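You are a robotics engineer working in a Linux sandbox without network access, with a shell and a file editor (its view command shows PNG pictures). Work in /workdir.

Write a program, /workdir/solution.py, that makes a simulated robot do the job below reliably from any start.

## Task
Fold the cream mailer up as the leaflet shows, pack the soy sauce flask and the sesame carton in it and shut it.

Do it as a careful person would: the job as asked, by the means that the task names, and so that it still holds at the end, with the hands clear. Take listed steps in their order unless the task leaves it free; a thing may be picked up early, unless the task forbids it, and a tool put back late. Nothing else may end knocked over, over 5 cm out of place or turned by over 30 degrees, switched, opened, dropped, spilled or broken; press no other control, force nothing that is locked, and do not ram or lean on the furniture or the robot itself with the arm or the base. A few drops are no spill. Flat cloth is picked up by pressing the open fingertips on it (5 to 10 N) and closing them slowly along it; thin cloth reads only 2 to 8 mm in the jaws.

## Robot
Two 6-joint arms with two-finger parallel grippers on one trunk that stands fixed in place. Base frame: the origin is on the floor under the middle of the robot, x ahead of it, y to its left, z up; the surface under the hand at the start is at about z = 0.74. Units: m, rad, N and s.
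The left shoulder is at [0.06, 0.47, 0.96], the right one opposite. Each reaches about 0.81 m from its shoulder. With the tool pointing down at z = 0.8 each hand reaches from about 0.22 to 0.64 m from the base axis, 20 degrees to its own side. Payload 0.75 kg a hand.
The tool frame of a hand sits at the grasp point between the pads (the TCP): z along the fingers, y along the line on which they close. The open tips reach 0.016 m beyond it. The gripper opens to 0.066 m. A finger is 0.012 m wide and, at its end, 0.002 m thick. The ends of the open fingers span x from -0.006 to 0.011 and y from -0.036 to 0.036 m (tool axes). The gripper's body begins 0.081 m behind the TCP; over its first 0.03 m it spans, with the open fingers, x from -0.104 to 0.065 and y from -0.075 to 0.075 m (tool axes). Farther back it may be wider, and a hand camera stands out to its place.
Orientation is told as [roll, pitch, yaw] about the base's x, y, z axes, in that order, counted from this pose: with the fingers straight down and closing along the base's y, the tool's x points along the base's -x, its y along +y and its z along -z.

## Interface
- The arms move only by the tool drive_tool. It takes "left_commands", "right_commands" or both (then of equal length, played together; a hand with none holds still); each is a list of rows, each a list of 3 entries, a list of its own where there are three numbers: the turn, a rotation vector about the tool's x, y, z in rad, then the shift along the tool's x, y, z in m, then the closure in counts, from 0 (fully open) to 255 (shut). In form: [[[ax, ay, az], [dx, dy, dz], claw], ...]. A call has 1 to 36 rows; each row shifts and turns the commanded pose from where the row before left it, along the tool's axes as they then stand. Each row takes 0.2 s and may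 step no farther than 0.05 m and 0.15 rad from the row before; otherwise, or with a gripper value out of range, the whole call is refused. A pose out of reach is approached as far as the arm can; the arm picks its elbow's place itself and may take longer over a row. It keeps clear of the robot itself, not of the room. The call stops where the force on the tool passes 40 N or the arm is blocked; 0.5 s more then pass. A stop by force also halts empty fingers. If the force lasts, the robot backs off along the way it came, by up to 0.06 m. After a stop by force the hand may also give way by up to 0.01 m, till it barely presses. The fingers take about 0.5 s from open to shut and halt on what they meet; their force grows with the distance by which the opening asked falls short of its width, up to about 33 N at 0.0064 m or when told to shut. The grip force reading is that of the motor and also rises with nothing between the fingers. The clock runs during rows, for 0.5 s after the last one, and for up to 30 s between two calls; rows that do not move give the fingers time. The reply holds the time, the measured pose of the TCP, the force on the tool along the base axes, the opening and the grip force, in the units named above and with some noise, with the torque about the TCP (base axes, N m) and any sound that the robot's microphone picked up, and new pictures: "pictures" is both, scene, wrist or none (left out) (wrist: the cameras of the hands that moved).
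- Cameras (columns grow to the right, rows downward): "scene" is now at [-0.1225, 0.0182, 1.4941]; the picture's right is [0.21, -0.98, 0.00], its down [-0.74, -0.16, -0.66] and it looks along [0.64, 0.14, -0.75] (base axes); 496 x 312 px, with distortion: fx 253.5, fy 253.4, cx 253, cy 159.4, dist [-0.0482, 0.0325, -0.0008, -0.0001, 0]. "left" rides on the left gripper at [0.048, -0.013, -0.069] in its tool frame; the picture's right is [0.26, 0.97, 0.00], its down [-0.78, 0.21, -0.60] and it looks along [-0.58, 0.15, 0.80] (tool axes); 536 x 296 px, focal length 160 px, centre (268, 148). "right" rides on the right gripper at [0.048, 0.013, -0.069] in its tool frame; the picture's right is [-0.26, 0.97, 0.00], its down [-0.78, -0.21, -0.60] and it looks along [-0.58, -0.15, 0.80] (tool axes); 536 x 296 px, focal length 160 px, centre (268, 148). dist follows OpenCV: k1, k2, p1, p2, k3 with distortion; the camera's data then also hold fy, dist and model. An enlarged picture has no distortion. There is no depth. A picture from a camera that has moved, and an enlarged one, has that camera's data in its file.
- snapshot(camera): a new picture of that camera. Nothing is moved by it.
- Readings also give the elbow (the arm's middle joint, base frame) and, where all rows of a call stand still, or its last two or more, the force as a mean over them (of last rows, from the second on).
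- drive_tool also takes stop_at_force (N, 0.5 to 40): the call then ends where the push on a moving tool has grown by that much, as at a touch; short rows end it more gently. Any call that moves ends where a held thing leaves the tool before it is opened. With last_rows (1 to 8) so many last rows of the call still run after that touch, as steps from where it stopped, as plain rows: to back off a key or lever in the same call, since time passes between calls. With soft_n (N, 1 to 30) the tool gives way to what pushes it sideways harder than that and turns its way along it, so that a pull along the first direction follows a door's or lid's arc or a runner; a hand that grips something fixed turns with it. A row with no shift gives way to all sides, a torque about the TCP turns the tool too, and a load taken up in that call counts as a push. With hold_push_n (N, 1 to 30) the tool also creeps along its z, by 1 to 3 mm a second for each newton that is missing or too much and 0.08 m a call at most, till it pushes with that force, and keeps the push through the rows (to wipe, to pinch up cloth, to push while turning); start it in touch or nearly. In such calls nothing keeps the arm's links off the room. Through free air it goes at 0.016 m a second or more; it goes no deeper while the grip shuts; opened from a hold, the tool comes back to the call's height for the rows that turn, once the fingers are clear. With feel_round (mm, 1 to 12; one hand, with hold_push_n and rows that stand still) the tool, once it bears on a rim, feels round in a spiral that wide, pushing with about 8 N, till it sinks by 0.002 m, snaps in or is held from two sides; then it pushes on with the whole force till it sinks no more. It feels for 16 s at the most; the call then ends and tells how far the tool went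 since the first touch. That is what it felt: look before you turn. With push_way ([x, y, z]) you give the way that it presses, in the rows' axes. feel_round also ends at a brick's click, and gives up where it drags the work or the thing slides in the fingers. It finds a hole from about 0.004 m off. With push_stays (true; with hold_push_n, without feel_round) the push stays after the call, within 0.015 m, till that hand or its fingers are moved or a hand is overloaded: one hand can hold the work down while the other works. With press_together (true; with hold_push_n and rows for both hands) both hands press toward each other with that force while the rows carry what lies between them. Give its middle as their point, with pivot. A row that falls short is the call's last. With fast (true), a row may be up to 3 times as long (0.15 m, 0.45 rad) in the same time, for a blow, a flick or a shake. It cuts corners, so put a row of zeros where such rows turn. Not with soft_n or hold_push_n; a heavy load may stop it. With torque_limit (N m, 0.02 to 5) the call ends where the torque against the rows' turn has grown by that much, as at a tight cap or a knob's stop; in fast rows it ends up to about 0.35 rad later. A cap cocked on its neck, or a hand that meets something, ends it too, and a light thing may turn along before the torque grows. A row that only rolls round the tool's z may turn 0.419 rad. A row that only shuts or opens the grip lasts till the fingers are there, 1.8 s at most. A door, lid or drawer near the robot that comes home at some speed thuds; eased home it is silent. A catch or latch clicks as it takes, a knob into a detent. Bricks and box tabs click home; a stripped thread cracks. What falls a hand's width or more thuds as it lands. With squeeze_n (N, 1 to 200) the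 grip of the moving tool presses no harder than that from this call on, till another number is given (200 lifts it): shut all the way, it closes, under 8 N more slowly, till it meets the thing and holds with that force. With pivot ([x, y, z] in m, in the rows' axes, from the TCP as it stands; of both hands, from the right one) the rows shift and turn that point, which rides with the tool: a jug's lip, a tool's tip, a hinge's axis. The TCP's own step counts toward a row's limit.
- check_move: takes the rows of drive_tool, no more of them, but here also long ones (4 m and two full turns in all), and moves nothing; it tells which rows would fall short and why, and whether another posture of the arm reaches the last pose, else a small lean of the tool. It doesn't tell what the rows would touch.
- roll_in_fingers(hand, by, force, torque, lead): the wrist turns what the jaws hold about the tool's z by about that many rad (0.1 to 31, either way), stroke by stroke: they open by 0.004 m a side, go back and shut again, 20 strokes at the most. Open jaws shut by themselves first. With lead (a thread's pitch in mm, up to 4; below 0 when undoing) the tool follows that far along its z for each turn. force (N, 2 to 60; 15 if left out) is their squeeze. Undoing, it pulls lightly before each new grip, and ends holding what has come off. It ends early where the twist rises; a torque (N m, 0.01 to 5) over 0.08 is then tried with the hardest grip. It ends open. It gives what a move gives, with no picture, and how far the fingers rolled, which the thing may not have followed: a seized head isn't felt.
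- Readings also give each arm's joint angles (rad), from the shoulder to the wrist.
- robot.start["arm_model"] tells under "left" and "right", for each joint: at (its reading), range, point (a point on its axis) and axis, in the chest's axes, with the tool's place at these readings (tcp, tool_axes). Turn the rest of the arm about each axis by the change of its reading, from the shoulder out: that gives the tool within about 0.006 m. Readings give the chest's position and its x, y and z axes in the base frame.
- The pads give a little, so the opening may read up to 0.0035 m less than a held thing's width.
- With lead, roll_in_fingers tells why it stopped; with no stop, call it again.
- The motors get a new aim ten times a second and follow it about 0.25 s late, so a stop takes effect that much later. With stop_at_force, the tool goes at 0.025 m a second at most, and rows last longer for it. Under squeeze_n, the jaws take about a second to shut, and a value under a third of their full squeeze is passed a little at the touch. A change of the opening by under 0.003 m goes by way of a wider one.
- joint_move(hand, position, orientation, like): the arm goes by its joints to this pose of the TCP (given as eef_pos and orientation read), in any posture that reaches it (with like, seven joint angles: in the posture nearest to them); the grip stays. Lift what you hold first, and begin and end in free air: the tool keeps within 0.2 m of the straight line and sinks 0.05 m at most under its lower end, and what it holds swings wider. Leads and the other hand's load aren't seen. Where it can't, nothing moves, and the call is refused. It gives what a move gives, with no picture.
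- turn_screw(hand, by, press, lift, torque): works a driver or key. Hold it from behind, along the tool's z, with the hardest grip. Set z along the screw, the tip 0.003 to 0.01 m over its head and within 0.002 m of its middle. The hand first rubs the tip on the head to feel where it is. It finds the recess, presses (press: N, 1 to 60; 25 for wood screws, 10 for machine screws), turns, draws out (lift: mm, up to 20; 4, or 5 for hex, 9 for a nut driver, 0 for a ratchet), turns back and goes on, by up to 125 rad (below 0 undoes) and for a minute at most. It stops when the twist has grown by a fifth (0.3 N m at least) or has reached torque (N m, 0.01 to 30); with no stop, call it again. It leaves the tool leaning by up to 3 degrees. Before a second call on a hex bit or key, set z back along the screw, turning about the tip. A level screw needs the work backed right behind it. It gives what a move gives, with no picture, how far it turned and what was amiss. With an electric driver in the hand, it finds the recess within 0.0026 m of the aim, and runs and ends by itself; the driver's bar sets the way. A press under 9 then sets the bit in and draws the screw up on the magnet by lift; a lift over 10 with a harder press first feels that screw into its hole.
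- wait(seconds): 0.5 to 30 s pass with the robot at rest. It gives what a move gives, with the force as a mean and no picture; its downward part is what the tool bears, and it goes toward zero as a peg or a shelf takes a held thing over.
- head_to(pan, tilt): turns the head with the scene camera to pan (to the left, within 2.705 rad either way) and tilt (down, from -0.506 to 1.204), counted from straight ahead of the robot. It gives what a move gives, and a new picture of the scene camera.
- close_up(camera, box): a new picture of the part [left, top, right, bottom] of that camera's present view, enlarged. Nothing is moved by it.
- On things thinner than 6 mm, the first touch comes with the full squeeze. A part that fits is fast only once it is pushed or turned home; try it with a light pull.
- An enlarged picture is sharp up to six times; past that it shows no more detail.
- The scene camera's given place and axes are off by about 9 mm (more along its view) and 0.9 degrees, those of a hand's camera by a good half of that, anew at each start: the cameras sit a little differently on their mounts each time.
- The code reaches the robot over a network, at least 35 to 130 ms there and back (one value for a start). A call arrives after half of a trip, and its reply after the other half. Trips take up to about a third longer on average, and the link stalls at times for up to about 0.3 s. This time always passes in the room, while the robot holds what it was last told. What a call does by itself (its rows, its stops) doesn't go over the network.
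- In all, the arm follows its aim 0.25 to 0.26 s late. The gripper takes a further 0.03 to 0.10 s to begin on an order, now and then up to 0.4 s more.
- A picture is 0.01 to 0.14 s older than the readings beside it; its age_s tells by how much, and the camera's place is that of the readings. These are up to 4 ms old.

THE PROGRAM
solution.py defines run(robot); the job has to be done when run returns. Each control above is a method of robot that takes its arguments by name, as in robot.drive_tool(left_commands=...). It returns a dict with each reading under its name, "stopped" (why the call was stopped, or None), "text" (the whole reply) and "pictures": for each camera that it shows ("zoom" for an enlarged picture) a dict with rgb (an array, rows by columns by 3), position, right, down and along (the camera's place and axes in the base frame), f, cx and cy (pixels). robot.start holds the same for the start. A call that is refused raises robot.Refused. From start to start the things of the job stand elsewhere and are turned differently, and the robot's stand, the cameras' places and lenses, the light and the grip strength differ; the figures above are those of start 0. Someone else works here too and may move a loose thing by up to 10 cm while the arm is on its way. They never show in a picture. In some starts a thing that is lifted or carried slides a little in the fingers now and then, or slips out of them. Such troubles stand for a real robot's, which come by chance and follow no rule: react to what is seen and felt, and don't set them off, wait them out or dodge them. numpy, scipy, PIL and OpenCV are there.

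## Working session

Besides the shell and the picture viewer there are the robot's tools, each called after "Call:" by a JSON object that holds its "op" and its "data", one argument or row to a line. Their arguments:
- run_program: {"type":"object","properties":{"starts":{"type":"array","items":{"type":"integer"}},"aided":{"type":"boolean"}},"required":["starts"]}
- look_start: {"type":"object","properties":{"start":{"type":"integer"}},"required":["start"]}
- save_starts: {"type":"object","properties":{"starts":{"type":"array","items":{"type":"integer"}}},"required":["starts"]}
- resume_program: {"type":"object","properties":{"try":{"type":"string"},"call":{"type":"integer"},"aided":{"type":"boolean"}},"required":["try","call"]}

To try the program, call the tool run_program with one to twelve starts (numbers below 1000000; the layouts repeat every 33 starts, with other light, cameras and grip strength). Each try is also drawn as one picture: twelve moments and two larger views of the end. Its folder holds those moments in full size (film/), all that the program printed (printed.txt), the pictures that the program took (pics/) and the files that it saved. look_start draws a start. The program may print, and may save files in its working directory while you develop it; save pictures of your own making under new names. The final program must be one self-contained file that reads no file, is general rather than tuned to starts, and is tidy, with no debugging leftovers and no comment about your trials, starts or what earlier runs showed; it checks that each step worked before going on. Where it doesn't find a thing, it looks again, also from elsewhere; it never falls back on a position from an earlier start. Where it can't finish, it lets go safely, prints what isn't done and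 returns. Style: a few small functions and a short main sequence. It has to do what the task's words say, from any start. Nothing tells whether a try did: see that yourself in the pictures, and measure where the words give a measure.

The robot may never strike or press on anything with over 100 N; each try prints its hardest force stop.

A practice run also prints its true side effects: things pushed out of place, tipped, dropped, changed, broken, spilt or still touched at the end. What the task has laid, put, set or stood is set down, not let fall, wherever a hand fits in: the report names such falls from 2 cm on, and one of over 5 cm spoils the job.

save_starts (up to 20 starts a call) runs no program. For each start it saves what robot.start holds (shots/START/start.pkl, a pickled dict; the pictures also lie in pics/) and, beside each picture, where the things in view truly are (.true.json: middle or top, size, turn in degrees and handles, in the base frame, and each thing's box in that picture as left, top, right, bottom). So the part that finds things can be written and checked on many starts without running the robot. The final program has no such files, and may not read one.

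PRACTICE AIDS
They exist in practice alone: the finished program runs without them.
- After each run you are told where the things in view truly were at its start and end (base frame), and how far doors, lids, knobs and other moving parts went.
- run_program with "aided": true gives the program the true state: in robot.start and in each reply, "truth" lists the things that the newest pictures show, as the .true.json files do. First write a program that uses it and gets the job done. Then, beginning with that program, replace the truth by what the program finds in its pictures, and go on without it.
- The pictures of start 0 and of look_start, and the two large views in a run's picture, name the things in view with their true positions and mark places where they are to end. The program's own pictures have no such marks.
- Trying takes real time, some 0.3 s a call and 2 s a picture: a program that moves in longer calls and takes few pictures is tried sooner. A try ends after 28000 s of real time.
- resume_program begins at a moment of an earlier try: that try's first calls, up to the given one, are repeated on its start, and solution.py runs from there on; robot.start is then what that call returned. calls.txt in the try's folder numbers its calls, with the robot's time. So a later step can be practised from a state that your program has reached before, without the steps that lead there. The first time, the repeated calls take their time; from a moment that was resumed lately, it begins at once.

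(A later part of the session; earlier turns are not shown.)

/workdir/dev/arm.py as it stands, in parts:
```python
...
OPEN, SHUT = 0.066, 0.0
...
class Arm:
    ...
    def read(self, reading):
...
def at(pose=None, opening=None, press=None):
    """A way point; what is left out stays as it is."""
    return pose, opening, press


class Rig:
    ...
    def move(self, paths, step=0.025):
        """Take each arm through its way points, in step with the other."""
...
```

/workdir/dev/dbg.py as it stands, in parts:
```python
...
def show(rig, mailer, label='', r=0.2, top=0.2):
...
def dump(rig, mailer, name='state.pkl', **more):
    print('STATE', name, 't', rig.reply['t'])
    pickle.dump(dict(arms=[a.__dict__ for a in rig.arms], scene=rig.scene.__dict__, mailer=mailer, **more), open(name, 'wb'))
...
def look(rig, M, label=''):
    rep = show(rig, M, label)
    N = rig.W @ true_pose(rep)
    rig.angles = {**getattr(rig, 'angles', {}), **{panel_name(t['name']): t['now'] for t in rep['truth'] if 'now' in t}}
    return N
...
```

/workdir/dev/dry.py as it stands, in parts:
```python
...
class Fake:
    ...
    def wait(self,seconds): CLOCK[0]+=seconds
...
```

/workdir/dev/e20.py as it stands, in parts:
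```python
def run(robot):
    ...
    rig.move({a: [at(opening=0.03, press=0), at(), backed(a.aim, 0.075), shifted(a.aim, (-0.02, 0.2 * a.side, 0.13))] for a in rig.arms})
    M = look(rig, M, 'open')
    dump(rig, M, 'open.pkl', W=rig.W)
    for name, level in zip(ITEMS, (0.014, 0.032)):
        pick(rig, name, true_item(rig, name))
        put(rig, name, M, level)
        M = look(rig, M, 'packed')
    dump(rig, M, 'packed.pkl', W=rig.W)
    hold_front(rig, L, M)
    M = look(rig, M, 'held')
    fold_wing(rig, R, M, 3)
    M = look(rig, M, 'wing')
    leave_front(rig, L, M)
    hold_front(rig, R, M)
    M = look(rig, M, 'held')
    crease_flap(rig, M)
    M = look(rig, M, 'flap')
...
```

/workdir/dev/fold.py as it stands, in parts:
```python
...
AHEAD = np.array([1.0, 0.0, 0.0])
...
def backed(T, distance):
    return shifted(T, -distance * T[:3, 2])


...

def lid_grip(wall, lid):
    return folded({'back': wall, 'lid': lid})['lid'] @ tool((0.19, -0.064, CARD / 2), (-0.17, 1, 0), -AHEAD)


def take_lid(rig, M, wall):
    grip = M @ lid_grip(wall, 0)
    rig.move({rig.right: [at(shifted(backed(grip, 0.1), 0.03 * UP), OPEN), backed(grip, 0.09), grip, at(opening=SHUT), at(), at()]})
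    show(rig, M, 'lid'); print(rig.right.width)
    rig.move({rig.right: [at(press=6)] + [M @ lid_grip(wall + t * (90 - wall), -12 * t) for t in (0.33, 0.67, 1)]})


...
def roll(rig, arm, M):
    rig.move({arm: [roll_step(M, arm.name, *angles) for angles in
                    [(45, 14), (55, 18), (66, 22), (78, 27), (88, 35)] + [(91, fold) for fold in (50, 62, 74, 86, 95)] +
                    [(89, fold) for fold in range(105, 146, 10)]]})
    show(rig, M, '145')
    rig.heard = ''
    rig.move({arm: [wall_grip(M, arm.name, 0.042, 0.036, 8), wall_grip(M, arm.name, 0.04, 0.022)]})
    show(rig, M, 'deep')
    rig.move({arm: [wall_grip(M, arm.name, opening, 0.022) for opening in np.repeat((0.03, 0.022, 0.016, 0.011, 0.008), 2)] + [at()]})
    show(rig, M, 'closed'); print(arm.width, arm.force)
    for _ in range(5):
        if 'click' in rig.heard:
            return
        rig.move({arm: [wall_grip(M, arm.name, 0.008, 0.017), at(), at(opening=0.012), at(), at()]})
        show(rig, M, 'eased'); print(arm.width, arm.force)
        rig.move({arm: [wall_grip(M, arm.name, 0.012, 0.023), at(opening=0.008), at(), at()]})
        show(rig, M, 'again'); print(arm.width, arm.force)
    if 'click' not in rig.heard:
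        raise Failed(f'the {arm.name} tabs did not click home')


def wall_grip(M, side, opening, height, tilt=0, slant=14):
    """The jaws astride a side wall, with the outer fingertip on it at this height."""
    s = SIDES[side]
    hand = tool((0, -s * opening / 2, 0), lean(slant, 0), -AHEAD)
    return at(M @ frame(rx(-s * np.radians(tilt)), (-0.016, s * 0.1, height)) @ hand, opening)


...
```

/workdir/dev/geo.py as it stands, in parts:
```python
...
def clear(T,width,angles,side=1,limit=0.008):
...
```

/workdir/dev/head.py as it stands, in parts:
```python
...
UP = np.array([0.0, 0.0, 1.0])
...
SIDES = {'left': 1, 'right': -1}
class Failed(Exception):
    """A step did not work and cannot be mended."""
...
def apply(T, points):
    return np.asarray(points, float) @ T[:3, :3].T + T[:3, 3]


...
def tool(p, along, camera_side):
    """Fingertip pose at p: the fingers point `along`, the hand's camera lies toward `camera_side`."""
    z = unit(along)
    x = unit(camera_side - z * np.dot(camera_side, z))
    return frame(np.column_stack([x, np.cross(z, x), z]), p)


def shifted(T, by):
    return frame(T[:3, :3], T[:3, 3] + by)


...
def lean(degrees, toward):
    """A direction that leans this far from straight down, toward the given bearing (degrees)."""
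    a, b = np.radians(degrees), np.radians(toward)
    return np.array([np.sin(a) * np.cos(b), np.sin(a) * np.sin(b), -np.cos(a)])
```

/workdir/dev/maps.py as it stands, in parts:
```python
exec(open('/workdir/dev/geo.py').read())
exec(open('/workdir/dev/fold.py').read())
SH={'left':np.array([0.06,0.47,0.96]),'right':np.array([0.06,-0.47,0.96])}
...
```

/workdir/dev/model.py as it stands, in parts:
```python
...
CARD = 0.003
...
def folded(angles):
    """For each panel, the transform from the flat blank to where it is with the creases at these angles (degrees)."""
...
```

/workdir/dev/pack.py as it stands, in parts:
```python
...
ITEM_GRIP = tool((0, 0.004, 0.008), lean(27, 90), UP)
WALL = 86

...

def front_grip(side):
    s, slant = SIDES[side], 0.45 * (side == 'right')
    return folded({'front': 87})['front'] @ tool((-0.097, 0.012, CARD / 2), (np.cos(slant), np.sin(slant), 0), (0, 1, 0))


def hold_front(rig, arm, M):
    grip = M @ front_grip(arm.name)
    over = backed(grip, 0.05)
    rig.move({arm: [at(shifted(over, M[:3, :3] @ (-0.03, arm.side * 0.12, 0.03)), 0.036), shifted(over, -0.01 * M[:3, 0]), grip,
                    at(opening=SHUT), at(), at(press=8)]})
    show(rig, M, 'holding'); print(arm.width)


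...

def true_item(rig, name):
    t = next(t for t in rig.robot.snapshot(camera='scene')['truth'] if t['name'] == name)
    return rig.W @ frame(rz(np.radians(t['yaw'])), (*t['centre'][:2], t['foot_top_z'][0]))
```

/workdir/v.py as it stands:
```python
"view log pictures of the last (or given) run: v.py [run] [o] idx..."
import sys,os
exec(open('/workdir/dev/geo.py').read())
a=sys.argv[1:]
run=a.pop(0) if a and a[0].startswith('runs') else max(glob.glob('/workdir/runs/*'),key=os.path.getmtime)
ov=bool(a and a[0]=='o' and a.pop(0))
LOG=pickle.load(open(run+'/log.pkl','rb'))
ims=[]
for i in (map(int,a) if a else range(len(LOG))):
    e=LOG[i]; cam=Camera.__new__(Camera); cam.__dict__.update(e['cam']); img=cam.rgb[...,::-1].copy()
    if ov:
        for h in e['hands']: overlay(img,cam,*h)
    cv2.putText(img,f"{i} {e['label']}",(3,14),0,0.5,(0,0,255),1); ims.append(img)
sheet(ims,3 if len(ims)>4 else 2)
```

Call:
{"op": "resume_program", "data": {
  "try": "044_start1",
  "call": 140,
  "aided": true
}}

```text
start 1: the program ran to its end; ended at 461 s after 125 calls; force stops 0; side effects: none; picture: runs/051_start1/film.png
truly, at the start (base frame, m): cream mailer middle [0.362, 0.128, 0.741], turned -91.0 degrees; soy sauce flask middle [0.405, -0.341, 0.759], turned 124.0 degrees; cream mailer inside top [0.366, 0.128, 0.743], turned -91.0 degrees; sesame carton middle [0.357, -0.268, 0.758], turned 117.0 degrees; cream mailer front wall middle [0.269, 0.129, 0.741], turned to 0.0 degrees (shut 90.0, open 0.0); cream mailer right outer wall middle [0.36, -0.004, 0.741], turned to -0.0 degrees (shut 90.0, open 0.0); cream mailer back wall middle [0.454, 0.127, 0.741], turned to -0.0 degrees (shut 90.0, open 0.0); cream mailer right front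 ear middle [0.269, 0.008, 0.741], turned to -0.0 degrees (shut 90.0, open 0.0); cream mailer right wall top middle [0.36, -0.041, 0.741], turned to 0.0 degrees (shut 90.0, open 0.0); cream mailer right back ear middle [0.452, 0.006, 0.741], turned to 0.0 degrees (shut 90.0, open 0.0); cream mailer left outer wall middle [0.363, 0.26, 0.741], turned to -0.0 degrees (shut 90.0, open 0.0); cream mailer left front ear middle [0.272, 0.25, 0.741], turned to -0.0 degrees (shut 90.0, open 0.0); yellow board middle [0.384, -0.304, 0.744], turned 121.0 degrees; cream mailer left back ear middle [0.454, 0.249, 0.741], turned to 0.0 degrees (shut 90.0, open 0.0); cream mailer right inner wall middle [0.36, -0.077, 0.741], turned to 0.0 degrees (shut 90.0, open 0.0); cream mailer left wall top middle [0.363, 0.297, 0.741], turned to 0.0 degrees (shut 90.0, open 0.0)
truly, at the end (base frame, m): cream mailer middle [0.335, 0.143, 0.742], turned -74.0 degrees; soy sauce flask middle [0.335, 0.147, 0.754], turned 15.0 degrees; cream mailer inside top [0.339, 0.144, 0.743], turned -74.0 degrees; cream mailer tuck flap middle [0.272, 0.126, 0.866], turned to 49.4 degrees (shut 90.0, open 0.0); cream mailer lid middle [0.345, 0.146, 0.841], turned to 54.0 degrees (shut 90.0, open 0.0); cream mailer right lid wing middle [0.378, 0.04, 0.846], turned to -12.1 degrees (shut 90.0, open 0.0); cream mailer right wall top middle [0.36, 0.052, 0.808], turned to 93.5 degrees (shut 90.0, open 0.0); cream mailer left lid wing middle [0.316, 0.254, 0.843], turned to -5.2 degrees (shut 90.0, open 0.0); cream mailer right outer wall middle [0.361, 0.049, 0.775], turned to 89.6 degrees (shut 90.0, open 0.0); cream mailer right inner wall middle [0.359, 0.055, 0.775], turned to 85.9 degrees (shut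 90.0, open 0.0); cream mailer left wall top middle [0.309, 0.235, 0.808], turned to 94.9 degrees (shut 90.0, open 0.0); cream mailer front wall middle [0.277, 0.127, 0.775], turned to 88.8 degrees (shut 90.0, open 0.0); cream mailer right back ear middle [0.391, 0.06, 0.773], turned to 89.5 degrees (shut 90.0, open 0.0); cream mailer left front ear middle [0.277, 0.226, 0.774], turned to 89.5 degrees (shut 90.0, open 0.0); cream mailer left inner wall middle [0.31, 0.231, 0.775], turned to 84.5 degrees (shut 90.0, open 0.0); cream mailer left outer wall middle [0.308, 0.238, 0.775], turned to 89.6 degrees (shut 90.0, open 0.0)
truly, parts that move: cream mailer front wall turns from 90 (shut) to 0 (open) degrees: 0 at the start, 0 to 90.4 on the way, 88.8 at the end; cream mailer right outer wall turns from 90 (shut) to 0 (open) degrees: -0 at the start, -0.6 to 90.3 on the way, 89.6 at the end; cream mailer back wall turns from 90 (shut) to 0 (open) degrees: -0 at the start, -0 to 91.2 on the way, 91.2 at the end; cream mailer right front ear turns from 90 (shut) to 0 (open) degrees: -0 at the start, -6.9 to 148.8 on the way, 89.5 at the end; cream mailer right wall top turns from 90 (shut) to 0 (open) degrees: 0 at the start, 0 to 99 on the way, 93.5 at the end; cream mailer right back ear turns from 90 (shut) to 0 (open) degrees: 0 at the start, -10.5 to 143.9 on the way, 89.5 at the end; cream mailer left outer wall turns from 90 (shut) to 0 (open) degrees: -0 at the start, -0 to 90.4 on the way, 89.6 at the end; cream mailer left front ear turns from 90 (shut) to 0 (open) degrees: -0 at the start, -0 to 90 on the way, 89.5 at the end
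2 129 133] R [-60  10  45]
44 wing 100 |  @342,128,743 13/2 front=90 Lwing=27 Ltop=84 Lfe=90 Rfe=90 Linner=96 Rinner=99 Rtop=80 Lbe=90 lid=9 Louter=90 Router=90 | L [ 69  99 137] R [-59   9  45]
45 wing 145 |  @343,127,743 12/2 front=90 Lwing=25 lid=9 Ltop=84 Lfe=90 Rfe=90 Linner=96 Lbe=90 Rinner=99 Rtop=80 Louter=90 Router=90 | L [ 68  72 135] R [-58   8  45]
46 wing 175 |  @343,127,743 12/2 front=90 Lwing=19 lid=6 Ltop=84 Lfe=90 Rfe=90 tuck flap=63 Linner=96 Rinner=99 Lbe=90 Rtop=80 Louter=90 | L [ 68  60 134] R [-58   8  45]
47 squeezed |  @343,127,743 12/2 front=90 Lwing=18 Ltop=84 Lfe=90 Rfe=90 tuck flap=63 Linner=96 Lbe=90 Rinner=99 Rtop=80 Louter=90 | L [ 68  59 133] R [-58   8  45]
0.0
48 wings |  @333,138,745 18/3 front=90 Lwing=16 Lfe=90 Rfe=90 Linner=96 Ltop=84 Rinner=99 Rtop=80 Louter=90 Router=90 back=91 | L [ 49 183 155] R [-66  15  45] the right wrist leant on something, up to 4 N
STATE wings.pkl t 419.8
49 astride |  @333,137,743 18/2 front=90 tuck flap=60 Lwing=16 Lfe=90 Rfe=90 Linner=96 Ltop=84 Rinner=99 Rtop=80 Louter=90 Router=90 | L [ 57  23 176] R [-59   9  44]
50 squeezed |  @333,137,741 18/0 front=88 tuck flap=83 lid=10 Lwing=16 Lfe=90 Rfe=90 Linner=96 Ltop=84 Rinner=99 Rtop=80 Louter=90 Router=90 | L [ 49  23 169] R [-59   9  45]
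51 tuck 32 113 |  @333,136,741 18/0 lid=42 tuck flap=56 Lwing=8 Ltop=91 Rtop=86 Rfe=90 back=91 front=88 Linner=88 Louter=90 Lbe=90 | L [  2  15 152] R [ -91 -161  126]
52 tuck 48 114 |  @341,139,741 16/0 lid=62 tuck flap=56 Lwing=-6 Ltop=95 front=88 Rwing=-11 Linner=84 Lfe=90 Louter=90 back=91 Rtop=91 Lbe=90 | L [-14  19 124] R [ -91 -161  126]
53 tuck 62 114 |  @341,139,741 16/0 lid=76 tuck flap=56 front=88 Ltop=95 Lwing=-17 Lfe=90 Linner=84 Louter=90 Rwing=-20 back=91 Lbe=90 Rtop=92 | L [-25  22 103] R [ -91 -161  126]
54 tuck 73 106 |  @341,139,741 16/0 lid=84 tuck flap=54 front=88 Ltop=95 Lfe=90 Lwing=-23 Linner=84 Louter=90 back=91 Rwing=-24 Lbe=90 Rtop=93 | L [-30  22  88] R [ -91 -161  126]
55 pressed |  @341,139,741 16/0 tuck flap=35 front=88 lid=86 Ltop=95 Lfe=90 Linner=84 Lwing=-24 Louter=90 Rwing=-25 back=91 Lbe=90 Rtop=94 | L [-46  20  75] R [ -91 -161  126]
56 shut |  @335,143,742 16/0 tuck flap=49 lid=54 Rwing=-12 Rtop=94 Rfe=90 Lwing=-5 Router=90 Rinner=86 Ltop=95 front=89 Rbe=90 Lfe=90 | L [-47  21 189] R [ -92 -161  127]
57 shut |  @335,143,742 16/0 tuck flap=49 lid=54 Rwing=-12 Rtop=94 Rfe=90 Lwing=-5 Router=90 Rinner=86 Ltop=95 front=89 Rbe=90 Lfe=90 | L [-51  15 189] R [ -87 -169  127]
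```

```bash
cd /workdir && cut -c1-260 runs/051_start1/printed.txt | sed -e 's/Lfe=90 //;s/Rfe=90 //;s/Lbe=90 //;s/Rbe=90 //;s/Louter=90 //;s/Router=90 //'
```

```text
0 start |  @376,176,742 -11/0 Linner=100 Ltop=81 front=87 back=86 Rfe=-7 | L [-18  97  27] R [  14 -284  201]
1 aloft |  @341,126,849 11/0 Linner=100 Ltop=81 front=87 back=86 Rfe=-7 | L [-21  96  27] R [ -50 -228   95]
2 back ear |  @344,127,850 13/1 Rbe=143 Linner=100 Ltop=81 back=86 front=87 Rfe=-7 | L [-19  97  27] R [ 37 -63  23]
3 ear done |  @344,126,849 12/1 Linner=100 Ltop=81 front=87 Rbe=85 Rfe=-7 | L [-21  96  27] R [  21 -164   95]
4 front ear |  @340,124,849 11/1 Rfe=149 Linner=100 Ltop=81 Rbe=85 front=87 back=86 | L [-22  95  27] R [-38 -66  24]
5 ear done |  @340,124,849 11/1 Linner=100 Ltop=81 front=87 Rfe=87 Rbe=85 | L [-21  96  27] R [ -22 -163   95]
6 under |  @341,124,849 11/1 Linner=100 Ltop=81 front=87 back=86 Rfe=87 | L [-21  96  27] R [ -29 -219  -41]
7 down |  @341,128,743 13/1 Linner=100 Ltop=81 Rinner=9 Rtop=9 Router=35 front=87 Rfe=87 back=86 | L [-20  96  26] R [ -26 -186   74]
[[ 1.     -0.0054  0.      0.0006]
 [ 0.0054  1.      0.     -0.0005]
 [ 0.      0.      1.      0.    ]
 [ 0.      0.      0.      1.    ]]
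STATE down.pkl t 303.3
8 145 |  @341,128,741 13/0 Linner=99 Rtop=99 Rinner=41 Ltop=81 front=87 | L [-20  96  26] R [-23 -85  40]
9 deep |  @342,129,741 13/0 Rinner=48 Linner=99 Rtop=99 Ltop=81 front=87 back=86 | L [-20  96  26] R [-15 -80  24]
10 closed |  @342,129,741 13/0 Rinner=110 Linner=99 Rtop=70 Ltop=82 front=87 | L [-20  96  25] R [-16 -94  23]
0.0084 [ 5.3 12.1  0. ]
11 eased |  @342,128,741 13/0 Rinner=110 Linner=99 Ltop=82 Rtop=69 front=87 | L [-20  95  26] R [-18 -95  14]
0.0124 [0.3 2.6 1.9]
12 again |  @341,128,743 12/1 Rinner=110 Linner=98 Ltop=82 Rtop=70 front=87 | L [-20  95  25] R [-19 -95  17]
0.0089 [-2.1 -2.6  0.4]
13 eased |  @342,128,742 12/0 Rinner=103 Linner=98 Ltop=82 Rtop=76 front=87 | L [-20  95  25] R [-18 -95  13]
0.0122 [1.  3.2 2.4]
14 again |  @342,128,744 12/1 Rinner=103 Linner=98 Ltop=82 Rtop=77 front=87 | L [-20  96  25] R [-18 -95  18]
0.0084 [-2.3 -5.5 -4.1]
15 eased |  @342,128,742 12/0 Rinner=102 Linner=98 Ltop=82 Rtop=78 front=87 | L [-20  95  25] R [-19 -96  12]
0.0117 [-0.7 -0.6  1.3]
16 again |  @342,128,744 12/2 Rinner=101 Linner=98 Ltop=83 Rtop=79 front=87 | L [-20  95  25] R [-18 -95  18]
0.0092 [-2.4 -5.2 -3.5]
17 eased |  @342,128,742 13/0 Rinner=100 Linner=98 Ltop=83 Rtop=79 front=87 | L [-20  95  25] R [-18 -96  13]
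0.0123 [1.8 3.3 1.3]
18 again |  @342,128,744 12/1 Linner=97 Rinner=100 Ltop=83 Rtop=80 front=87 | L [-20  95  25] R [-19 -95  16] heard: click, click
0.0091 [ 1.8  2.3 -4.2]
STATE box.pkl t 325.1
19 open |  @342,128,741 12/0 Ltop=83 Rtop=80 Linner=96 Rinner=99 | L [  7 291 156] R [ -82 -285  152]
STATE open.pkl t 329.1
20 around |  @342,128,741 12/0 Ltop=83 Linner=96 back=86 | L [ 693 -323  148] R [0 6 8]
21 lifted |  @342,128,741 12/0 Ltop=83 Linner=96 back=86 | L [ 693 -323  148] R [  0   5 107]
0.0496
22 in |  @345,127,742 14/0 front=87 back=86 Rinner=99 Linner=96 Rtop=80 Ltop=83 | L [  5 292 156] R [ 1  4 21]
0.0496
23 let go |  @345,127,741 14/0 front=85 back=86 Rinner=99 Linner=96 Rtop=80 Ltop=83 | L [  5 292 155] R [ 3  6 22]
24 packed |  @345,127,741 14/0 Rtop=80 Rinner=99 front=85 back=86 Ltop=83 | L [  5 292 155] R [ -15 -146  101]
25 around |  @345,127,741 14/0 Ltop=83 Linner=96 Rtop=80 | L [ 641 -245  147] R [-2  6  8]
26 lifted |  @345,127,741 14/0 Ltop=83 Linner=96 Rtop=80 | L [ 641 -245  147] R [ -1   4 108]
0.0503
27 in |  @345,127,742 14/0 back=86 front=85 Rinner=99 Rtop=80 Linner=96 Ltop=83 | L [ 11 294 155] R [ 1  4 42]
0.0503
28 let go |  @345,127,741 14/0 back=86 front=85 Rinner=99 Rtop=80 Linner=96 Ltop=83 | L [ 11 294 155] R [ 2  4 42]
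29 packed |  @345,127,741 14/0 Rtop=80 Rinner=99 front=85 back=86 Ltop=83 | L [ 11 294 155] R [ -15 -147  103]
STATE packed.pkl t 362.7
30 holding |  @343,127,741 15/0 front=85 Rtop=80 Linner=96 Ltop=83 Rinner=99 | L [-64  20  39] R [ -17 -147  103]
0.002
31 held |  @343,127,741 15/0 front=85 Rtop=80 Linner=96 Ltop=83 Rinner=99 | L [-64  20  39] R [ -17 -147  103]
32 wing 40 |  @343,127,741 15/0 front=85 Rwing=14 Linner=96 Ltop=83 Rtop=80 back=90 Rinner=99 | L [-62  20  39] R [  58 -126  133]
33 wing 100 |  @343,127,742 15/0 front=86 Rwing=21 Linner=96 Ltop=83 Rtop=80 lid=10 back=91 | L [-61  20  39] R [ 69 -97 138]
34 wing 145 |  @343,127,742 15/0 front=86 Rwing=17 lid=10 Linner=96 Ltop=83 Rtop=80 | L [-61  20  39] R [ 70 -69 138]
35 wing 175 |  @343,127,742 15/0 front=86 Rwing=10 lid=5 Linner=96 Ltop=83 Rtop=80 back=91 | L [-61  20  39] R [ 72 -56 136]
36 squeezed |  @343,127,742 15/0 front=86 Rwing=8 Linner=96 Ltop=83 Rtop=80 back=91 | L [-61  20  39] R [ 71 -55 136]
0.0
37 wing |  @341,124,744 13/2 front=90 Rwing=7 Linner=96 Ltop=83 back=91 Rinner=99 Rtop=80 | L [-62  19  39] R [  55 -178  153]
38 holding |  @341,128,742 14/0 front=89 Linner=96 Ltop=83 Rinner=99 Rtop=80 back=91 | L [-94 161 130] R [-59  13  45]
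0.0025
39 held |  @341,128,742 14/0 front=89 Linner=96 Ltop=83 Rinner=99 Rtop=80 back=91 | L [-94 161 130] R [-59  13  45]
40 flap pinched |  @341,129,741 13/0 front=89 Linner=96 Ltop=83 Rinner=99 Rtop=80 lid=-7 | L [ 73  68 214] R [-59   9  45]
0.0019
41 flap creased |  @341,129,741 13/0 front=89 Lwing=-17 tuck flap=127 lid=-8 Linner=96 Ltop=83 Rinner=99 Rtop=80 | L [ 67  68 167] R [-59   9  45]
0.0019
42 flap |  @341,129,742 13/0 front=89 Linner=96 Ltop=83 Rinner=99 Rtop=80 back=84 | L [ 58 167 199] R [-59   9  45]
43 wing 40 |  @341,129,742 13/1 front=89 Lwing=22 Ltop=83 Linner=96 Rinner=99 Rtop=80 back=91 | L [ 52 129 133] R [-60  10  45]
44 wing 100 |  @342,128,743 13/2 front=90 Lwing=27 Ltop=84 Linner=96 Rinner=99 Rtop=80 lid=9 | L [ 69  99 137] R [-59   9  45]
45 wing 145 |  @343,127,743 12/2 front=90 Lwing=25 lid=9 Ltop=84 Linner=96 Rinner=99 Rtop=80 | L [ 68  72 135] R [-58   8  45]
46 wing 175 |  @343,127,743 12/2 front=90 Lwing=19 lid=6 Ltop=84 tuck flap=63 Linner=96 Rinner=99 Rtop=80 | L [ 68  60 134] R [-58   8  45]
47 squeezed |  @343,127,743 12/2 front=90 Lwing=18 Ltop=84 tuck flap=63 Linner=96 Rinner=99 Rtop=80 | L [ 68  59 133] R [-58   8  45]
0.0
48 wings |  @333,138,745 18/3 front=90 Lwing=16 Linner=96 Ltop=84 Rinner=99 Rtop=80 back=91 | L [ 49 183 155] R [-66  15  45] the right wrist leant on something, up to 4 N
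STATE wings.pkl t 419.8
49 astride |  @333,137,743 18/2 front=90 tuck flap=60 Lwing=16 Linner=96 Ltop=84 Rinner=99 Rtop=80 | L [ 57  23 176] R [-59   9  44]
50 squeezed |  @333,137,741 18/0 front=88 tuck flap=83 lid=10 Lwing=16 Linner=96 Ltop=84 Rinner=99 Rtop=80 | L [ 49  23 169] R [-59   9  45]
51 tuck 32 113 |  @333,136,741 18/0 lid=42 tuck flap=56 Lwing=8 Ltop=91 Rtop=86 back=91 front=88 Linner=88 | L [  2  15 152] R [ -91 -161  126]
52 tuck 48 114 |  @341,139,741 16/0 lid=62 tuck flap=56 Lwing=-6 Ltop=95 front=88 Rwing=-11 Linner=84 back=91 Rtop=91 | L [-14  19 124] R [ -91 -161  126]
53 tuck 62 114 |  @341,139,741 16/0 lid=76 tuck flap=56 front=88 Ltop=95 Lwing=-17 Linner=84 Rwing=-20 back=91 Rtop=92 | L [-25  22 103] R [ -91 -161  126]
54 tuck 73 106 |  @341,139,741 16/0 lid=84 tuck flap=54 front=88 Ltop=95 Lwing=-23 Linner=84 back=91 Rwing=-24 Rtop=93 | L [-30  22  88] R [ -91 -161  126]
55 pressed |  @341,139,741 16/0 tuck flap=35 front=88 lid=86 Ltop=95 Linner=84 Lwing=-24 Rwing=-25 back=91 Rtop=94 | L [-46  20  75] R [ -91 -161  126]
56 shut |  @335,143,742 16/0 tuck flap=49 lid=54 Rwing=-12 Rtop=94 Lwing=-5 Rinner=86 Ltop=95 front=89 | L [-47  21 189] R [ -92 -161  127]
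57 shut |  @335,143,742 16/0 tuck flap=49 lid=54 Rwing=-12 Rtop=94 Lwing=-5 Rinner=86 Ltop=95 front=89 | L [-51  15 189] R [ -87 -169  127]
```

```bash
cd /workdir && python3 v.py 31 32 33 34 35 37 41 43 44 45 48 51
```

```text
(no output)
```

View /tmp/a.png

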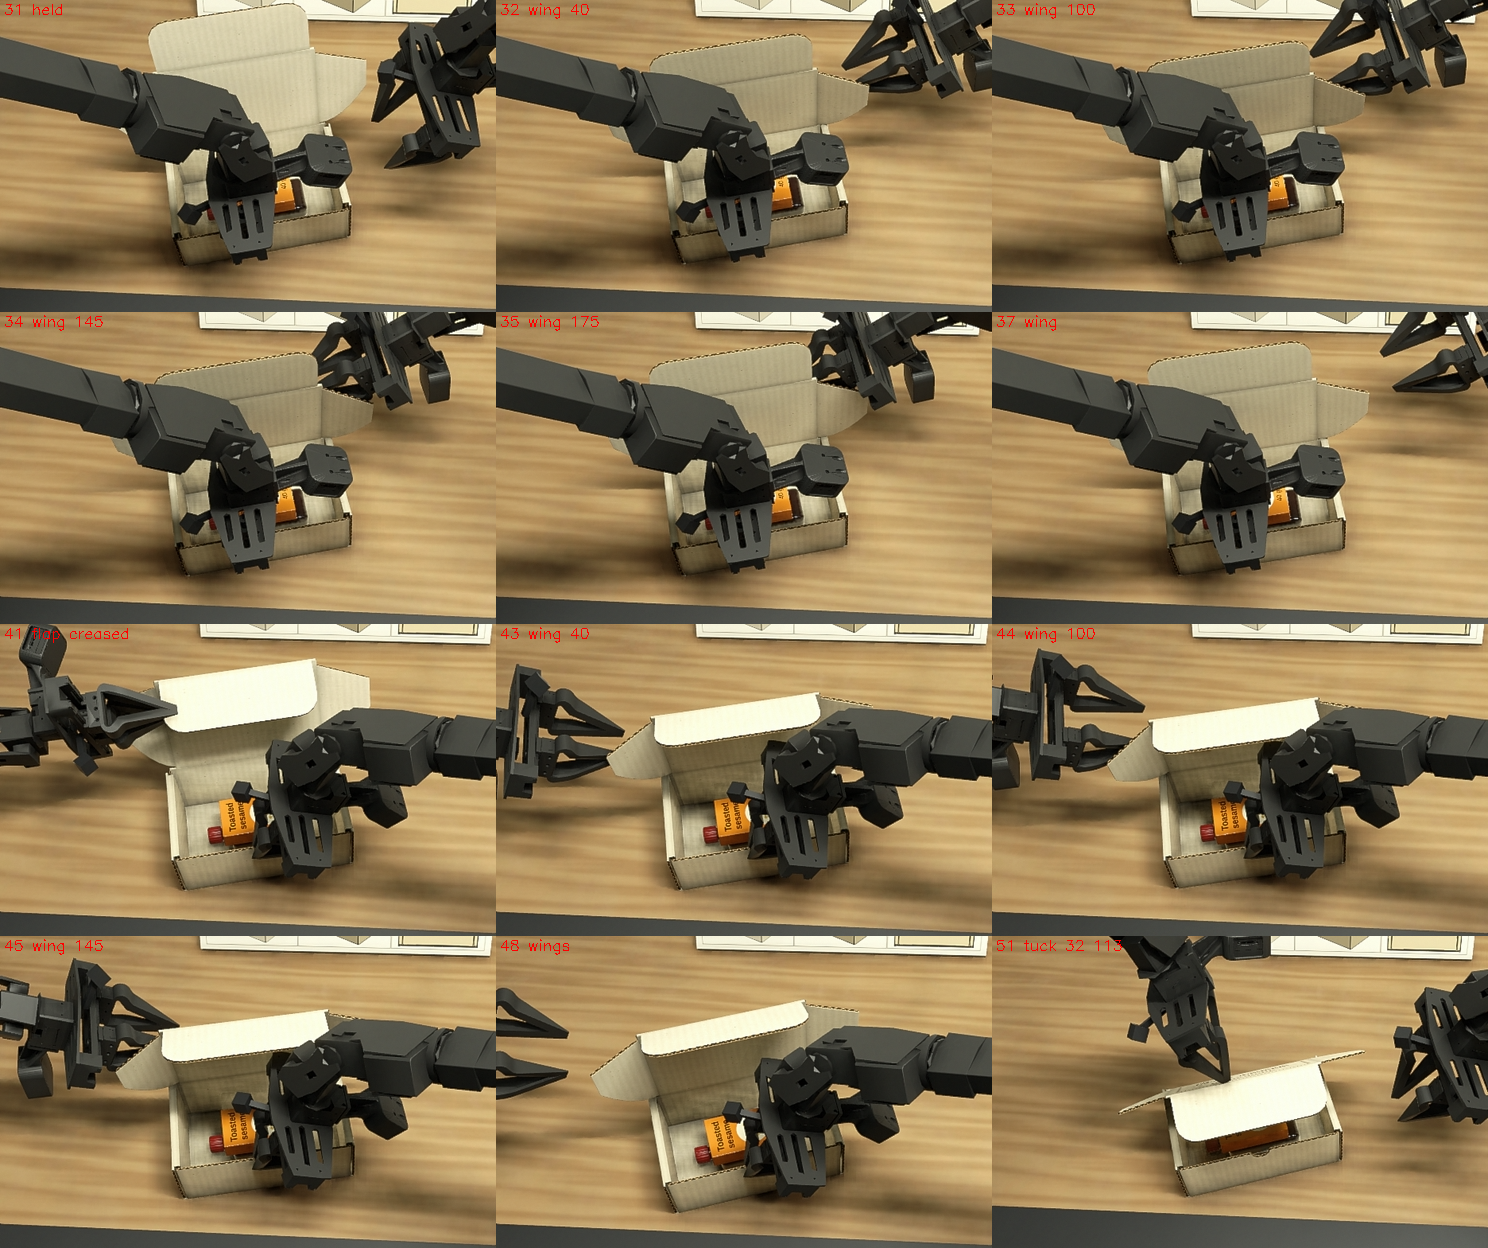

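```bash
cd /workdir
python3 - <<'EOF'
s=open('dev/pack.py').read()
a=s.index("def front_grip"); b=s.index("def true_item")
s=s[:a]+'''def hold_lid(rig, M):
    grip = M @ lid_grip('left', WALL, 0)
    rig.move({rig.left: [at(shifted(backed(grip, 0.1), 0.03 * UP), OPEN), backed(grip, 0.09), grip, at(opening=SHUT), at(), at()]})
    show(rig, M, 'lid'); print(rig.left.width)


def wing_grip(M, side, angle):
    """The hand at a lid wing that is folded by this angle: one finger on the wing, the other behind the lid."""
    s = SIDES[side]
    panels = folded({'back': WALL, side + ' wing': angle})
    front = apply(panels[side + ' wing'], (0.192, s * 0.124, -np.interp(angle, (40, 100), (0.003, 0))))
    back = apply(panels['lid'], (0.192, 0, -np.interp(angle, (0, 60, 110, 150), (0, 0.012, 0.008, 0))))
    opening = max(back[0] - front[0], SHUT)
    return at(M @ tool(front + opening / 2 * AHEAD, lean(68, -s * 90), UP), opening)


def beside_wing(M, side, angle, out, up):
    T, opening, _ = wing_grip(M, side, angle)
    return at(shifted(T, SIDES[side] * out * M[:3, 1] + up * UP), opening)


def fold_wing(rig, arm, M):
    rig.move({arm: [beside_wing(M, arm.name, -35, 0.07, 0.03), beside_wing(M, arm.name, -35, 0, 0)]})
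    for part in (range(-20, 41, 15), range(55, 101, 15), range(115, 146, 15), (160, 175)):
        rig.move({arm: [wing_grip(M, arm.name, angle) for angle in part]})
        show(rig, M, 'wing %d' % part[-1])
    rig.move({arm: [at(opening=SHUT), at(), at()]})
    show(rig, M, 'squeezed'); print(arm.width)


def leave_wing(M, side):
    return [wing_grip(M, side, angle) for angle in (160, 140, 120, 100, 80)] + [beside_wing(M, side, 80, 0.08, 0.02)]


def flap_grip(flap):
    return folded({'back': WALL, 'flap': flap})['flap'] @ tool((0.273, 0.06, CARD / 2), (0, -1, 0), AHEAD)


def crease_flap(rig, M):
    arm, grip = rig.left, M @ flap_grip(0)
    rig.move({arm: [at(shifted(backed(grip, 0.06), 0.04 * M[:3, 1]), OPEN), backed(grip, 0.045), grip, at(opening=SHUT), at(), at()]})
    show(rig, M, 'flap pinched'); print(arm.width)
    rig.move({arm: [M @ flap_grip(angle) for angle in range(10, 131, 15)]})
    show(rig, M, 'flap creased'); print(arm.width)
    rig.move({arm: [M @ flap_grip(angle) for angle in (110, 90, 70)] + [at(opening=0.035), at(), shifted(M @ flap_grip(70), 0.1 * M[:3, 1])]})


def flap_push(M, lid, flap, off=0.0):
    """The right hand's shut fingertips on the flap's outer face."""
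    point = apply(folded({'back': 90, 'lid': lid, 'flap': flap})['flap'], (0.274, 0, -0.002 - off))
    return M @ tool(point, lean(45, np.interp(lid + flap, (60, 150), (80, 42))), -AHEAD)


def lid_push(M, lid):
    point = apply(folded({'back': 90, 'lid': lid})['lid'], (0.215, 0, -0.002))
    return M @ tool(point, lean(40, 70), -AHEAD)


def shut_lid(rig, M):
    L, R = rig.left, rig.right
    stop = M @ tool((0.066, 0, 0.048), lean(25, 180), -AHEAD)
    behind = shifted(stop, 0.06 * M[:3, 0])
    start = flap_push(M, -5, 50, 0.02)
    rig.move({L: [at(shifted(behind, 0.2 * M[:3, 1] + 0.06 * UP), OPEN), behind],
              R: [at(shifted(start, -0.15 * M[:3, 1] + 0.03 * UP), SHUT), start]})
    show(rig, M, 'ready')
    rig.move({R: [flap_push(M, *angles) for angles in ((-4, 55), (3, 62), (10, 67), (17, 73), (24, 80))]})
    show(rig, M, 'begun')
    rig.move({L: [shifted(stop, 0.01 * M[:3, 0]), stop]})
    show(rig, M, 'backstop')
    for part in (((30, 88), (35, 97)), ((40, 106), (45, 114), (50, 118)), ((55, 118), (60, 118)), ((65, 116), (70, 112))):
        rig.move({R: [flap_push(M, *angles) for angles in part]})
        show(rig, M, 'tuck %d %d' % part[-1]); print(L.force, R.force)
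    off = flap_push(M, 70, 104, 0.012)
    rig.move({R: [flap_push(M, 70, 104), off, shifted(off, 0.06 * UP)]})
    show(rig, M, 'off')
    rig.move({R: [lid_push(M, lid) for lid in (52, 62, 70, 76, 82, 87, 92)] + [at(press=6)]})
    show(rig, M, 'pressed')
    rig.robot.wait(seconds=8)
    rig.move({R: [at(shifted(R.aim, 0.03 * UP), press=0), shifted(R.aim, (0, -0.2, 0.12))],
              L: [shifted(stop, 0.02 * M[:3, 0]), shifted(behind, 0.15 * M[:3, 1] + 0.1 * UP)]})


'''+s[b:]
s=s.replace("WALL = 86","WALL = 88")
open('dev/pack.py','w').write(s)
s=open('dev/fold.py').read()
s=s.replace('''def lid_grip(wall, lid):
    return folded({'back': wall, 'lid': lid})['lid'] @ tool((0.19, -0.064, CARD / 2), (-0.17, 1, 0), -AHEAD)''','''def lid_grip(side, wall, lid):
    s = SIDES[side]
    return folded({'back': wall, 'lid': lid})['lid'] @ tool((0.19, s * 0.064, CARD / 2), (-0.17, -s, 0), -AHEAD)''')
s=s.replace("lid_grip(wall, 0)","lid_grip('right', wall, 0)").replace("lid_grip(wall + t","lid_grip('right', wall + t")
open('dev/fold.py','w').write(s)
e=open('dev/e20.py').read()
e=e[:e.index("    hold_front(rig, L, M)")]+'''    hold_lid(rig, M)
    M = look(rig, M, 'held')
    fold_wing(rig, R, M)
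    rig.move({L: [at(opening=0.04), at(), backed(L.aim, 0.11)]})
    M = look(rig, M, 'held')
    crease_flap(rig, M)
    M = look(rig, M, 'flap')
    fold_wing(rig, L, M)
    rig.move({arm: leave_wing(M, arm.name) for arm in rig.arms})
    M = look(rig, M, 'wings')
    dump(rig, M, 'wings.pkl', W=rig.W)
    shut_lid(rig, M)
    M = look(rig, M, 'shut')
    rig.robot.wait(seconds=10)
    M = look(rig, M, 'shut')
'''
open('dev/e20.py','w').write(e)
EOF
./build.sh fold.py pack.py dbg.py state_044.py e20.py; python3 dev/dry.py | tail -42; cat dev/geo.py
```

```text
  83s let go [-22 -24 145  10  45 -40] [ 59  57  52  22  46 131]
  85s packed [-22 -24 145  10  45 -40] [ 48  29  93  31  39 111]
  93s lid [ -13   29  132 -112   71  160] [ 48  29  93  31  39 111]
0.003
  93s held [ -13   29  132 -112   71  160] [ 48  29  93  31  39 111]
  97s wing 40 [ -13   29  132 -112   71  160] [35 44 81 87 57 65]
  99s wing 100 [ -13   29  132 -112   71  160] [39 45 78 88 54 68]
  100s wing 145 [ -13   29  132 -112   71  160] [41 48 73 87 53 71]
  101s wing 175 [ -13   29  132 -112   71  160] [41 50 69 86 53 73]
  102s squeezed [ -13   29  132 -112   71  160] [41 50 69 86 53 73]
0.003
  104s held [  9  23 139 -91  78 160] [41 50 69 86 53 73]
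  112s flap pinched [ -13   20  133 -113   77  -27] [41 50 69 86 53 73]
0.003
  117s flap creased [ -15   29  137 -118   82  115] [41 50 69 86 53 73]
0.003
  121s flap [  6  19 145 -97  87  52] [41 50 69 86 53 73]
  126s wing 40 [ -5  17 138 -97  61 -26] [41 50 69 86 53 73]
  128s wing 100 [ -13   18  137 -104   58  -27] [41 50 69 86 53 73]
  129s wing 145 [ -17   19  134 -107   56  -28] [41 50 69 86 53 73]
  130s wing 175 [ -17   21  131 -107   55  -29] [41 50 69 86 53 73]
  131s squeezed [ -17   21  131 -107   55  -29] [41 50 69 86 53 73]
0.003
  133s wings [  7  11 142 -85  66 -29] [29 38 89 84 62 63]
  139s ready [-31  60  45 -18  92 -42] [51 49 39 35 57 39]
  140s begun [-31  60  45 -18  92 -42] [63 32 80 21 22 50]
  142s backstop [-36  49  66 -19  81 -43] [63 32 80 21 22 50]
  143s tuck 35 97 [-36  49  66 -19  81 -43] [ 68  33  85 -13  16  83]
[ 1.5 -1.8  0.5] [-0.5 -0.6  0.2]
  144s tuck 50 118 [-36  49  66 -19  81 -43] [ 71  36  86 -39  17 109]
[ 1.5 -1.8  0.5] [-0.5 -0.6  0.2]
  145s tuck 60 118 [-36  49  66 -19  81 -43] [ 71  38  87 -45  15 117]
[ 1.5 -1.8  0.5] [-0.5 -0.6  0.2]
  146s tuck 70 112 [-36  49  66 -19  81 -43] [ 72  39  88 -54  14 126]
[ 1.5 -1.8  0.5] [-0.5 -0.6  0.2]
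  147s off [-36  49  66 -19  81 -43] [ 74  31  89 -39  20 111]
!! fast joint off right [ 69.  33.  85. -11.  18.  81.]
!! fast joint off right [64. 36. 80. 15. 22. 54.]
  150s pressed [-36  49  66 -19  81 -43] [62 43 80 38 21 31]
  161s shut [-19  31  79 -14  90 -29] [ 46   4 118  48  30  10]
  171s shut [-19  31  79 -14  90 -29] [ 46   4 118  48  30  10]
time 170.79999999999998
exec(open('/workdir/dev/lib.py').read())
from scipy.spatial import ConvexHull
import itertools
def box(x,y,z): return np.array(list(itertools.product(x,y,z)),float)
def pieces(width, side=1):
    P={}
    for n,s in (('f+',1),('f-',-1)):
        w=width/2
        P[n]=np.array([(x,s*(w+d),0) for x in(-0.006,0.006) for d in(0,0.002)]+[(x,s*(w+d),-0.09) for x in(-0.026,0.026) for d in(0,0.036)])
    P['rail']=box((-0.028,0.028),(-0.075,0.075),(-0.097,-0.125))
    P['motor']=box((-0.03,0.03),(-0.035,0.035),(-0.125,-0.24))
    P['d405']=box((-0.104,-0.028),(-0.024,0.024),(-0.10,-0.15))
    P['cam']=box((0.028,0.065),(-0.013*side-0.016,-0.013*side+0.016),(-0.083,-0.115))
    return P
_c={}
def hulls(width,side):
    k=(round(width,3),side)
    if k not in _c: _c[k]={n:(p,np.unique(ConvexHull(p).equations.round(6),axis=0)) for n,p in pieces(*k).items()}
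    return _c[k]
GRID={}
for n,(_,_,_,o) in PANELS.items():
    o=np.array(o); lo,hi=o.min(0),o.max(0)
    g=[(x,y) for x in np.arange(lo[0],hi[0],0.005) for y in np.arange(lo[1],hi[1],0.005) if within(o,(x,y))]
    for a,b in zip(o,np.roll(o,-1,0)):
        g+=[a+t*(b-a) for t in np.linspace(0,1,2+int(np.linalg.norm(b-a)/0.003))]
    GRID[n]=np.c_[np.array(g),np.full(len(g),CARD/2)]
def clear(T,width,angles,side=1,limit=0.008):
    "T in mailer frame -> {(piece,panel): mm} under limit"
    F=folded(angles); inv=np.linalg.inv(T); out={}
    for pn,(p,eq) in hulls(width,side).items():
        z=apply(T,p)[:,2].min()
        if z<limit: out[pn+'/table']=round(z*1000)
        for n,g in GRID.items():
            q=apply(inv@F[n],g); d=(q@eq[:,:3].T+eq[:,3]).max(1).min()-CARD/2
            if d<limit: out[pn+'/'+n]=round(d*1000)
    return out
def render(angles,hands,eye=(-0.5,0.45,0.5),at=(0,0.03,0.06),f=700,size=(420,340),label=''):
    z=unit(np.array(at)-eye); x=unit(np.cross(z,UP)); y=np.cross(z,x); R=np.c_[x,y,z]
    W,H=size; img=np.full((H,W,3),(110,140,170),np.uint8); zb=np.full((H,W),9.0)
    uu,vv=np.meshgrid((np.arange(W)-W/2)/f,(np.arange(H)-H/2)/f)
    def poly(P,col,edge=True):
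        d=(P-eye)@R; uv=np.round(d[:,:2]/d[:,2:]*f+(W/2,H/2)).astype(np.int32)
        n=sum(np.cross(d[i]-d[0],d[i+1]-d[0]) for i in range(1,len(d)-1)); n=unit(n)
        m=np.zeros((H,W),np.uint8); cv2.fillPoly(m,[uv],1)
        if edge: cv2.polylines(m,[uv],True,2)
        dep=(n@d[0])/(n[0]*uu+n[1]*vv+n[2]+1e-9); dep=np.clip(dep,d[:,2].min(),d[:,2].max())
        ok=(m>0)&(dep<zb); zb[ok]=dep[ok]
        img[ok]=np.array(col)*(0.55+0.45*abs(n@unit((0.3,0.6,0.7)))); img[ok&(m==2)]=40
    F=folded(angles)
    for n,p in PANELS.items(): poly(apply(F[n],[(*q,CARD/2) for q in p[3]]),(215,240,250))
    for T,w,side in hands:
        for pn,p in pieces(w,side).items():
            h=ConvexHull(p)
            for s in h.simplices: poly(apply(T,p[s]),(200,120,90) if side>0 else (90,120,220),False)
    cv2.putText(img,label,(3,14),0,0.45,(0,0,0),1)
    return img
def sheet(ims,cols=3,out='/tmp/a.png'):
    ims=list(ims)+[ims[0]*0]*(-len(ims)%cols)
    cv2.imwrite(out,np.vstack([np.hstack(ims[i:i+cols]) for i in range(0,len(ims),cols)]))
def overlay(img,cam,T,w,side,col=(0,255,0)):
    for pn,p in pieces(w,side).items():
        uv=cam.project(apply(T,p)); cv2.polylines(img,[cv2.convexHull(np.int32(np.round(uv)))],True,col,1)
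```

```bash
cd /workdir && python3 - <<'EOF'
s=open('dev/pack.py').read()
s=s.replace("lean(45, np.interp(lid + flap, (60, 150), (80, 42)))","lean(32, np.interp(lid + flap, (60, 150), (70, 30)))").replace("lean(40, 70)","lean(30, 50)")
open('dev/pack.py','w').write(s)
s=open('dev/fold.py').read()
s=s.replace("(-0.17, -s, 0), -AHEAD)","(-0.17, -s, 0), s * AHEAD)")
a=s.index("    rig.move({arm: [wall_grip(M, arm.name, 0.042, 0.036, 8)")
b=s.index("def wall_grip")
s=s[:a]+'''    rig.move({arm: [wall_grip(M, arm.name, 0.042, 0.036, 8), wall_grip(M, arm.name, 0.04, 0.024)] +
              [wall_grip(M, arm.name, opening, 0.024) for opening in np.repeat((0.03, 0.022, 0.016, 0.0125), 2)]})
    show(rig, M, 'nearly'); print(arm.width, arm.force)
    for opening in (0.009, 0.008, 0.009, 0.007, 0.009, 0.006):
        rig.move({arm: [at(opening=opening), at(), at()]})
        show(rig, M, 'closed'); print(arm.width, arm.force)
        rig.move({arm: [wall_grip(M, arm.name, opening, height) for height in (0.018, 0.012)] + [at(press=8), at(press=14), at()]})
        show(rig, M, 'dragged'); print(arm.width, arm.force)
        rig.move({arm: [at(opening=0.0125), at(), at(press=0)]})
        show(rig, M, 'eased'); print(arm.width, arm.force)
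        if 'click' in rig.heard:
            return
        rig.move({arm: [wall_grip(M, arm.name, 0.0125, 0.028)]})
    raise Failed(f'the {arm.name} tabs did not click home')


'''+s[b:]
open('dev/fold.py','w').write(s)
EOF
./build.sh fold.py pack.py dbg.py state_044.py e20.py; python3 dev/dry.py | tail -16; python3 dev/dry.py | grep '!!'
cat > /tmp/c.py <<'EOF'
exec(open('/workdir/dev/geo.py').read())
exec(open('/workdir/dev/fold.py').read()); exec(open('/workdir/dev/pack.py').read())
A={'front':88,'back':90}
for s in SIDES:
    A.update({s+' front ear':90,s+' back ear':90,s+' outer':90,s+' top':85,s+' inner':95,s+' wing':100})
I=np.eye(4)
for l,f in ((-4,55),(10,67),(24,80),(40,106),(55,116),(65,116),(70,112)):
    print(l,f,clear(flap_push(I,l,f),0,{**A,'lid':l,'flap':f},-1))
stop=tool((0.066, 0, 0.048), lean(25, 180), -AHEAD)
for l in (0,15,24,40): print('stop',l,clear(stop,OPEN,{**A,'lid':l,'flap':70}),clear(shifted(stop,(0.06,0,0)),OPEN,{**A,'lid':l,'flap':70}))
T,o,_=wing_grip(I,'right',175)
for f in (60,100,115,127): print('flap',f,clear(T,0.006,{**A,'back':88,'flap':f,'right wing':175},-1))
for a in (-35,0,40,70,100,130,160,175):
    T,o,_=wing_grip(I,'left',a); print('wing',a,round(o,3),clear(T,o,{**A,'back':88,'flap':62,'left wing':max(a,0)}))
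EOF
python3 /tmp/c.py
```

```text
  103s wing 175 [ -13   29  132 -112   71  -20] [41 50 69 86 53 73]
  104s squeezed [ -13   29  132 -112   71  -20] [41 50 69 86 53 73]
0.003
  106s held [  9  23 139 -91  78 -20] [41 50 69 86 53 73]
  109s flap pinched [ -13   20  133 -113   77  -27] [41 50 69 86 53 73]
0.003
  114s flap creased [ -15   29  137 -118   82  115] [41 50 69 86 53 73]
0.003
  118s flap [  6  19 145 -97  87  52] [41 50 69 86 53 73]
  123s wing 40 [ -5  17 138 -97  61 -26] [41 50 69 86 53 73]
  125s wing 100 [ -13   18  137 -104   58  -27] [41 50 69 86 53 73]
  126s wing 145 [ -17   19  134 -107   56  -28] [41 50 69 86 53 73]
  127s wing 175 [ -17   21  131 -107   55  -29] [41 50 69 86 53 73]
  128s squeezed [ -17   21  131 -107   55  -29] [41 50 69 86 53 73]
0.003
  130s wings [  7  11 142 -85  66 -29] [29 38 89 84 62 63]
!! fast joint open right [24. 26. 95. -1. 84. -3.]
!! fast joint packed right [24. 26. 95. -1. 84. -3.]
-4 55 {'f+/flap': -1, 'f-/flap': -2}
10 67 {'f+/flap': 0, 'f-/flap': -1}
24 80 {'f+/flap': 2, 'f-/flap': 1}
40 106 {'f+/flap': 0, 'f-/flap': -1}
55 116 {'f+/flap': -1, 'f-/flap': -3}
65 116 {'f+/lid': 3, 'f+/flap': -2, 'f-/lid': 4, 'f-/flap': -3}
70 112 {'f+/front': 6, 'f+/lid': 3, 'f+/flap': -2, 'f-/front': 7, 'f-/lid': 4, 'f-/flap': -3}
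stop 0 {'f+/back': 0, 'f+/lid': 4, 'f-/back': 0, 'f-/lid': 4, 'cam/lid': -13, 'cam/flap': 3} {}
stop 15 {'f+/back': 0, 'f+/lid': 4, 'f-/back': 0, 'f-/lid': 4, 'cam/lid': 3} {}
stop 24 {'f+/back': 0, 'f+/lid': 4, 'f-/back': 0, 'f-/lid': 4} {}
stop 40 {'f+/back': 0, 'f+/lid': 4, 'f-/back': 0, 'f-/lid': 4} {}
flap 60 {'f+/lid': -1, 'f+/right wing': -1, 'f-/lid': 3, 'f-/right wing': 0}
flap 100 {'f+/lid': -1, 'f+/right wing': -1, 'f-/lid': 3, 'f-/right wing': 0}
flap 115 {'f+/lid': -1, 'f+/right wing': -1, 'f-/lid': 3, 'f-/flap': 4, 'f-/right wing': 0}
flap 127 {'f+/lid': -1, 'f+/right wing': -1, 'f-/lid': 3, 'f-/flap': 0, 'f-/right wing': 0}
wing -35 0.0 {'f+/left wing': 6}
wing 0 0.0 {'f+/left wing': -6, 'f-/left wing': 2}
wing 40 0.03 {'f+/left wing': 1}
wing 70 0.046 {'f+/left wing': 0}
wing 100 0.047 {'f+/left wing': -1}
wing 130 0.035 {'f+/left wing': 0, 'f-/lid': 3, 'f-/left wing': 3}
wing 160 0.016 {'f+/left wing': 0, 'f-/lid': -1, 'f-/left wing': -1}
wing 175 0.006 {'f+/lid': 3, 'f+/left wing': 0, 'f-/lid': -1, 'f-/left wing': -1}Traceback (most recent call last):
  File "/workdir/dev/dry.py", line 37, in <module>
    run(Fake())
    ~~~^^^^^^^^
  File "<string>", line 1035, in run
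  File "<string>", line 909, in shut_lid
  File "<string>", line 451, in move
  File "<string>", line 369, in line
  File "<string>", line 353, in posture
Failed: the right arm cannot reach [0.415 0.129 0.963]
Traceback (most recent call last):
  File "/workdir/dev/dry.py", line 37, in <module>
    run(Fake())
    ~~~^^^^^^^^
  File "<string>", line 1035, in run
  File "<string>", line 909, in shut_lid
  File "<string>", line 451, in move
  File "<string>", line 369, in line
  File "<string>", line 353, in posture
Failed: the right arm cannot reach [0.415 0.129 0.963]
```

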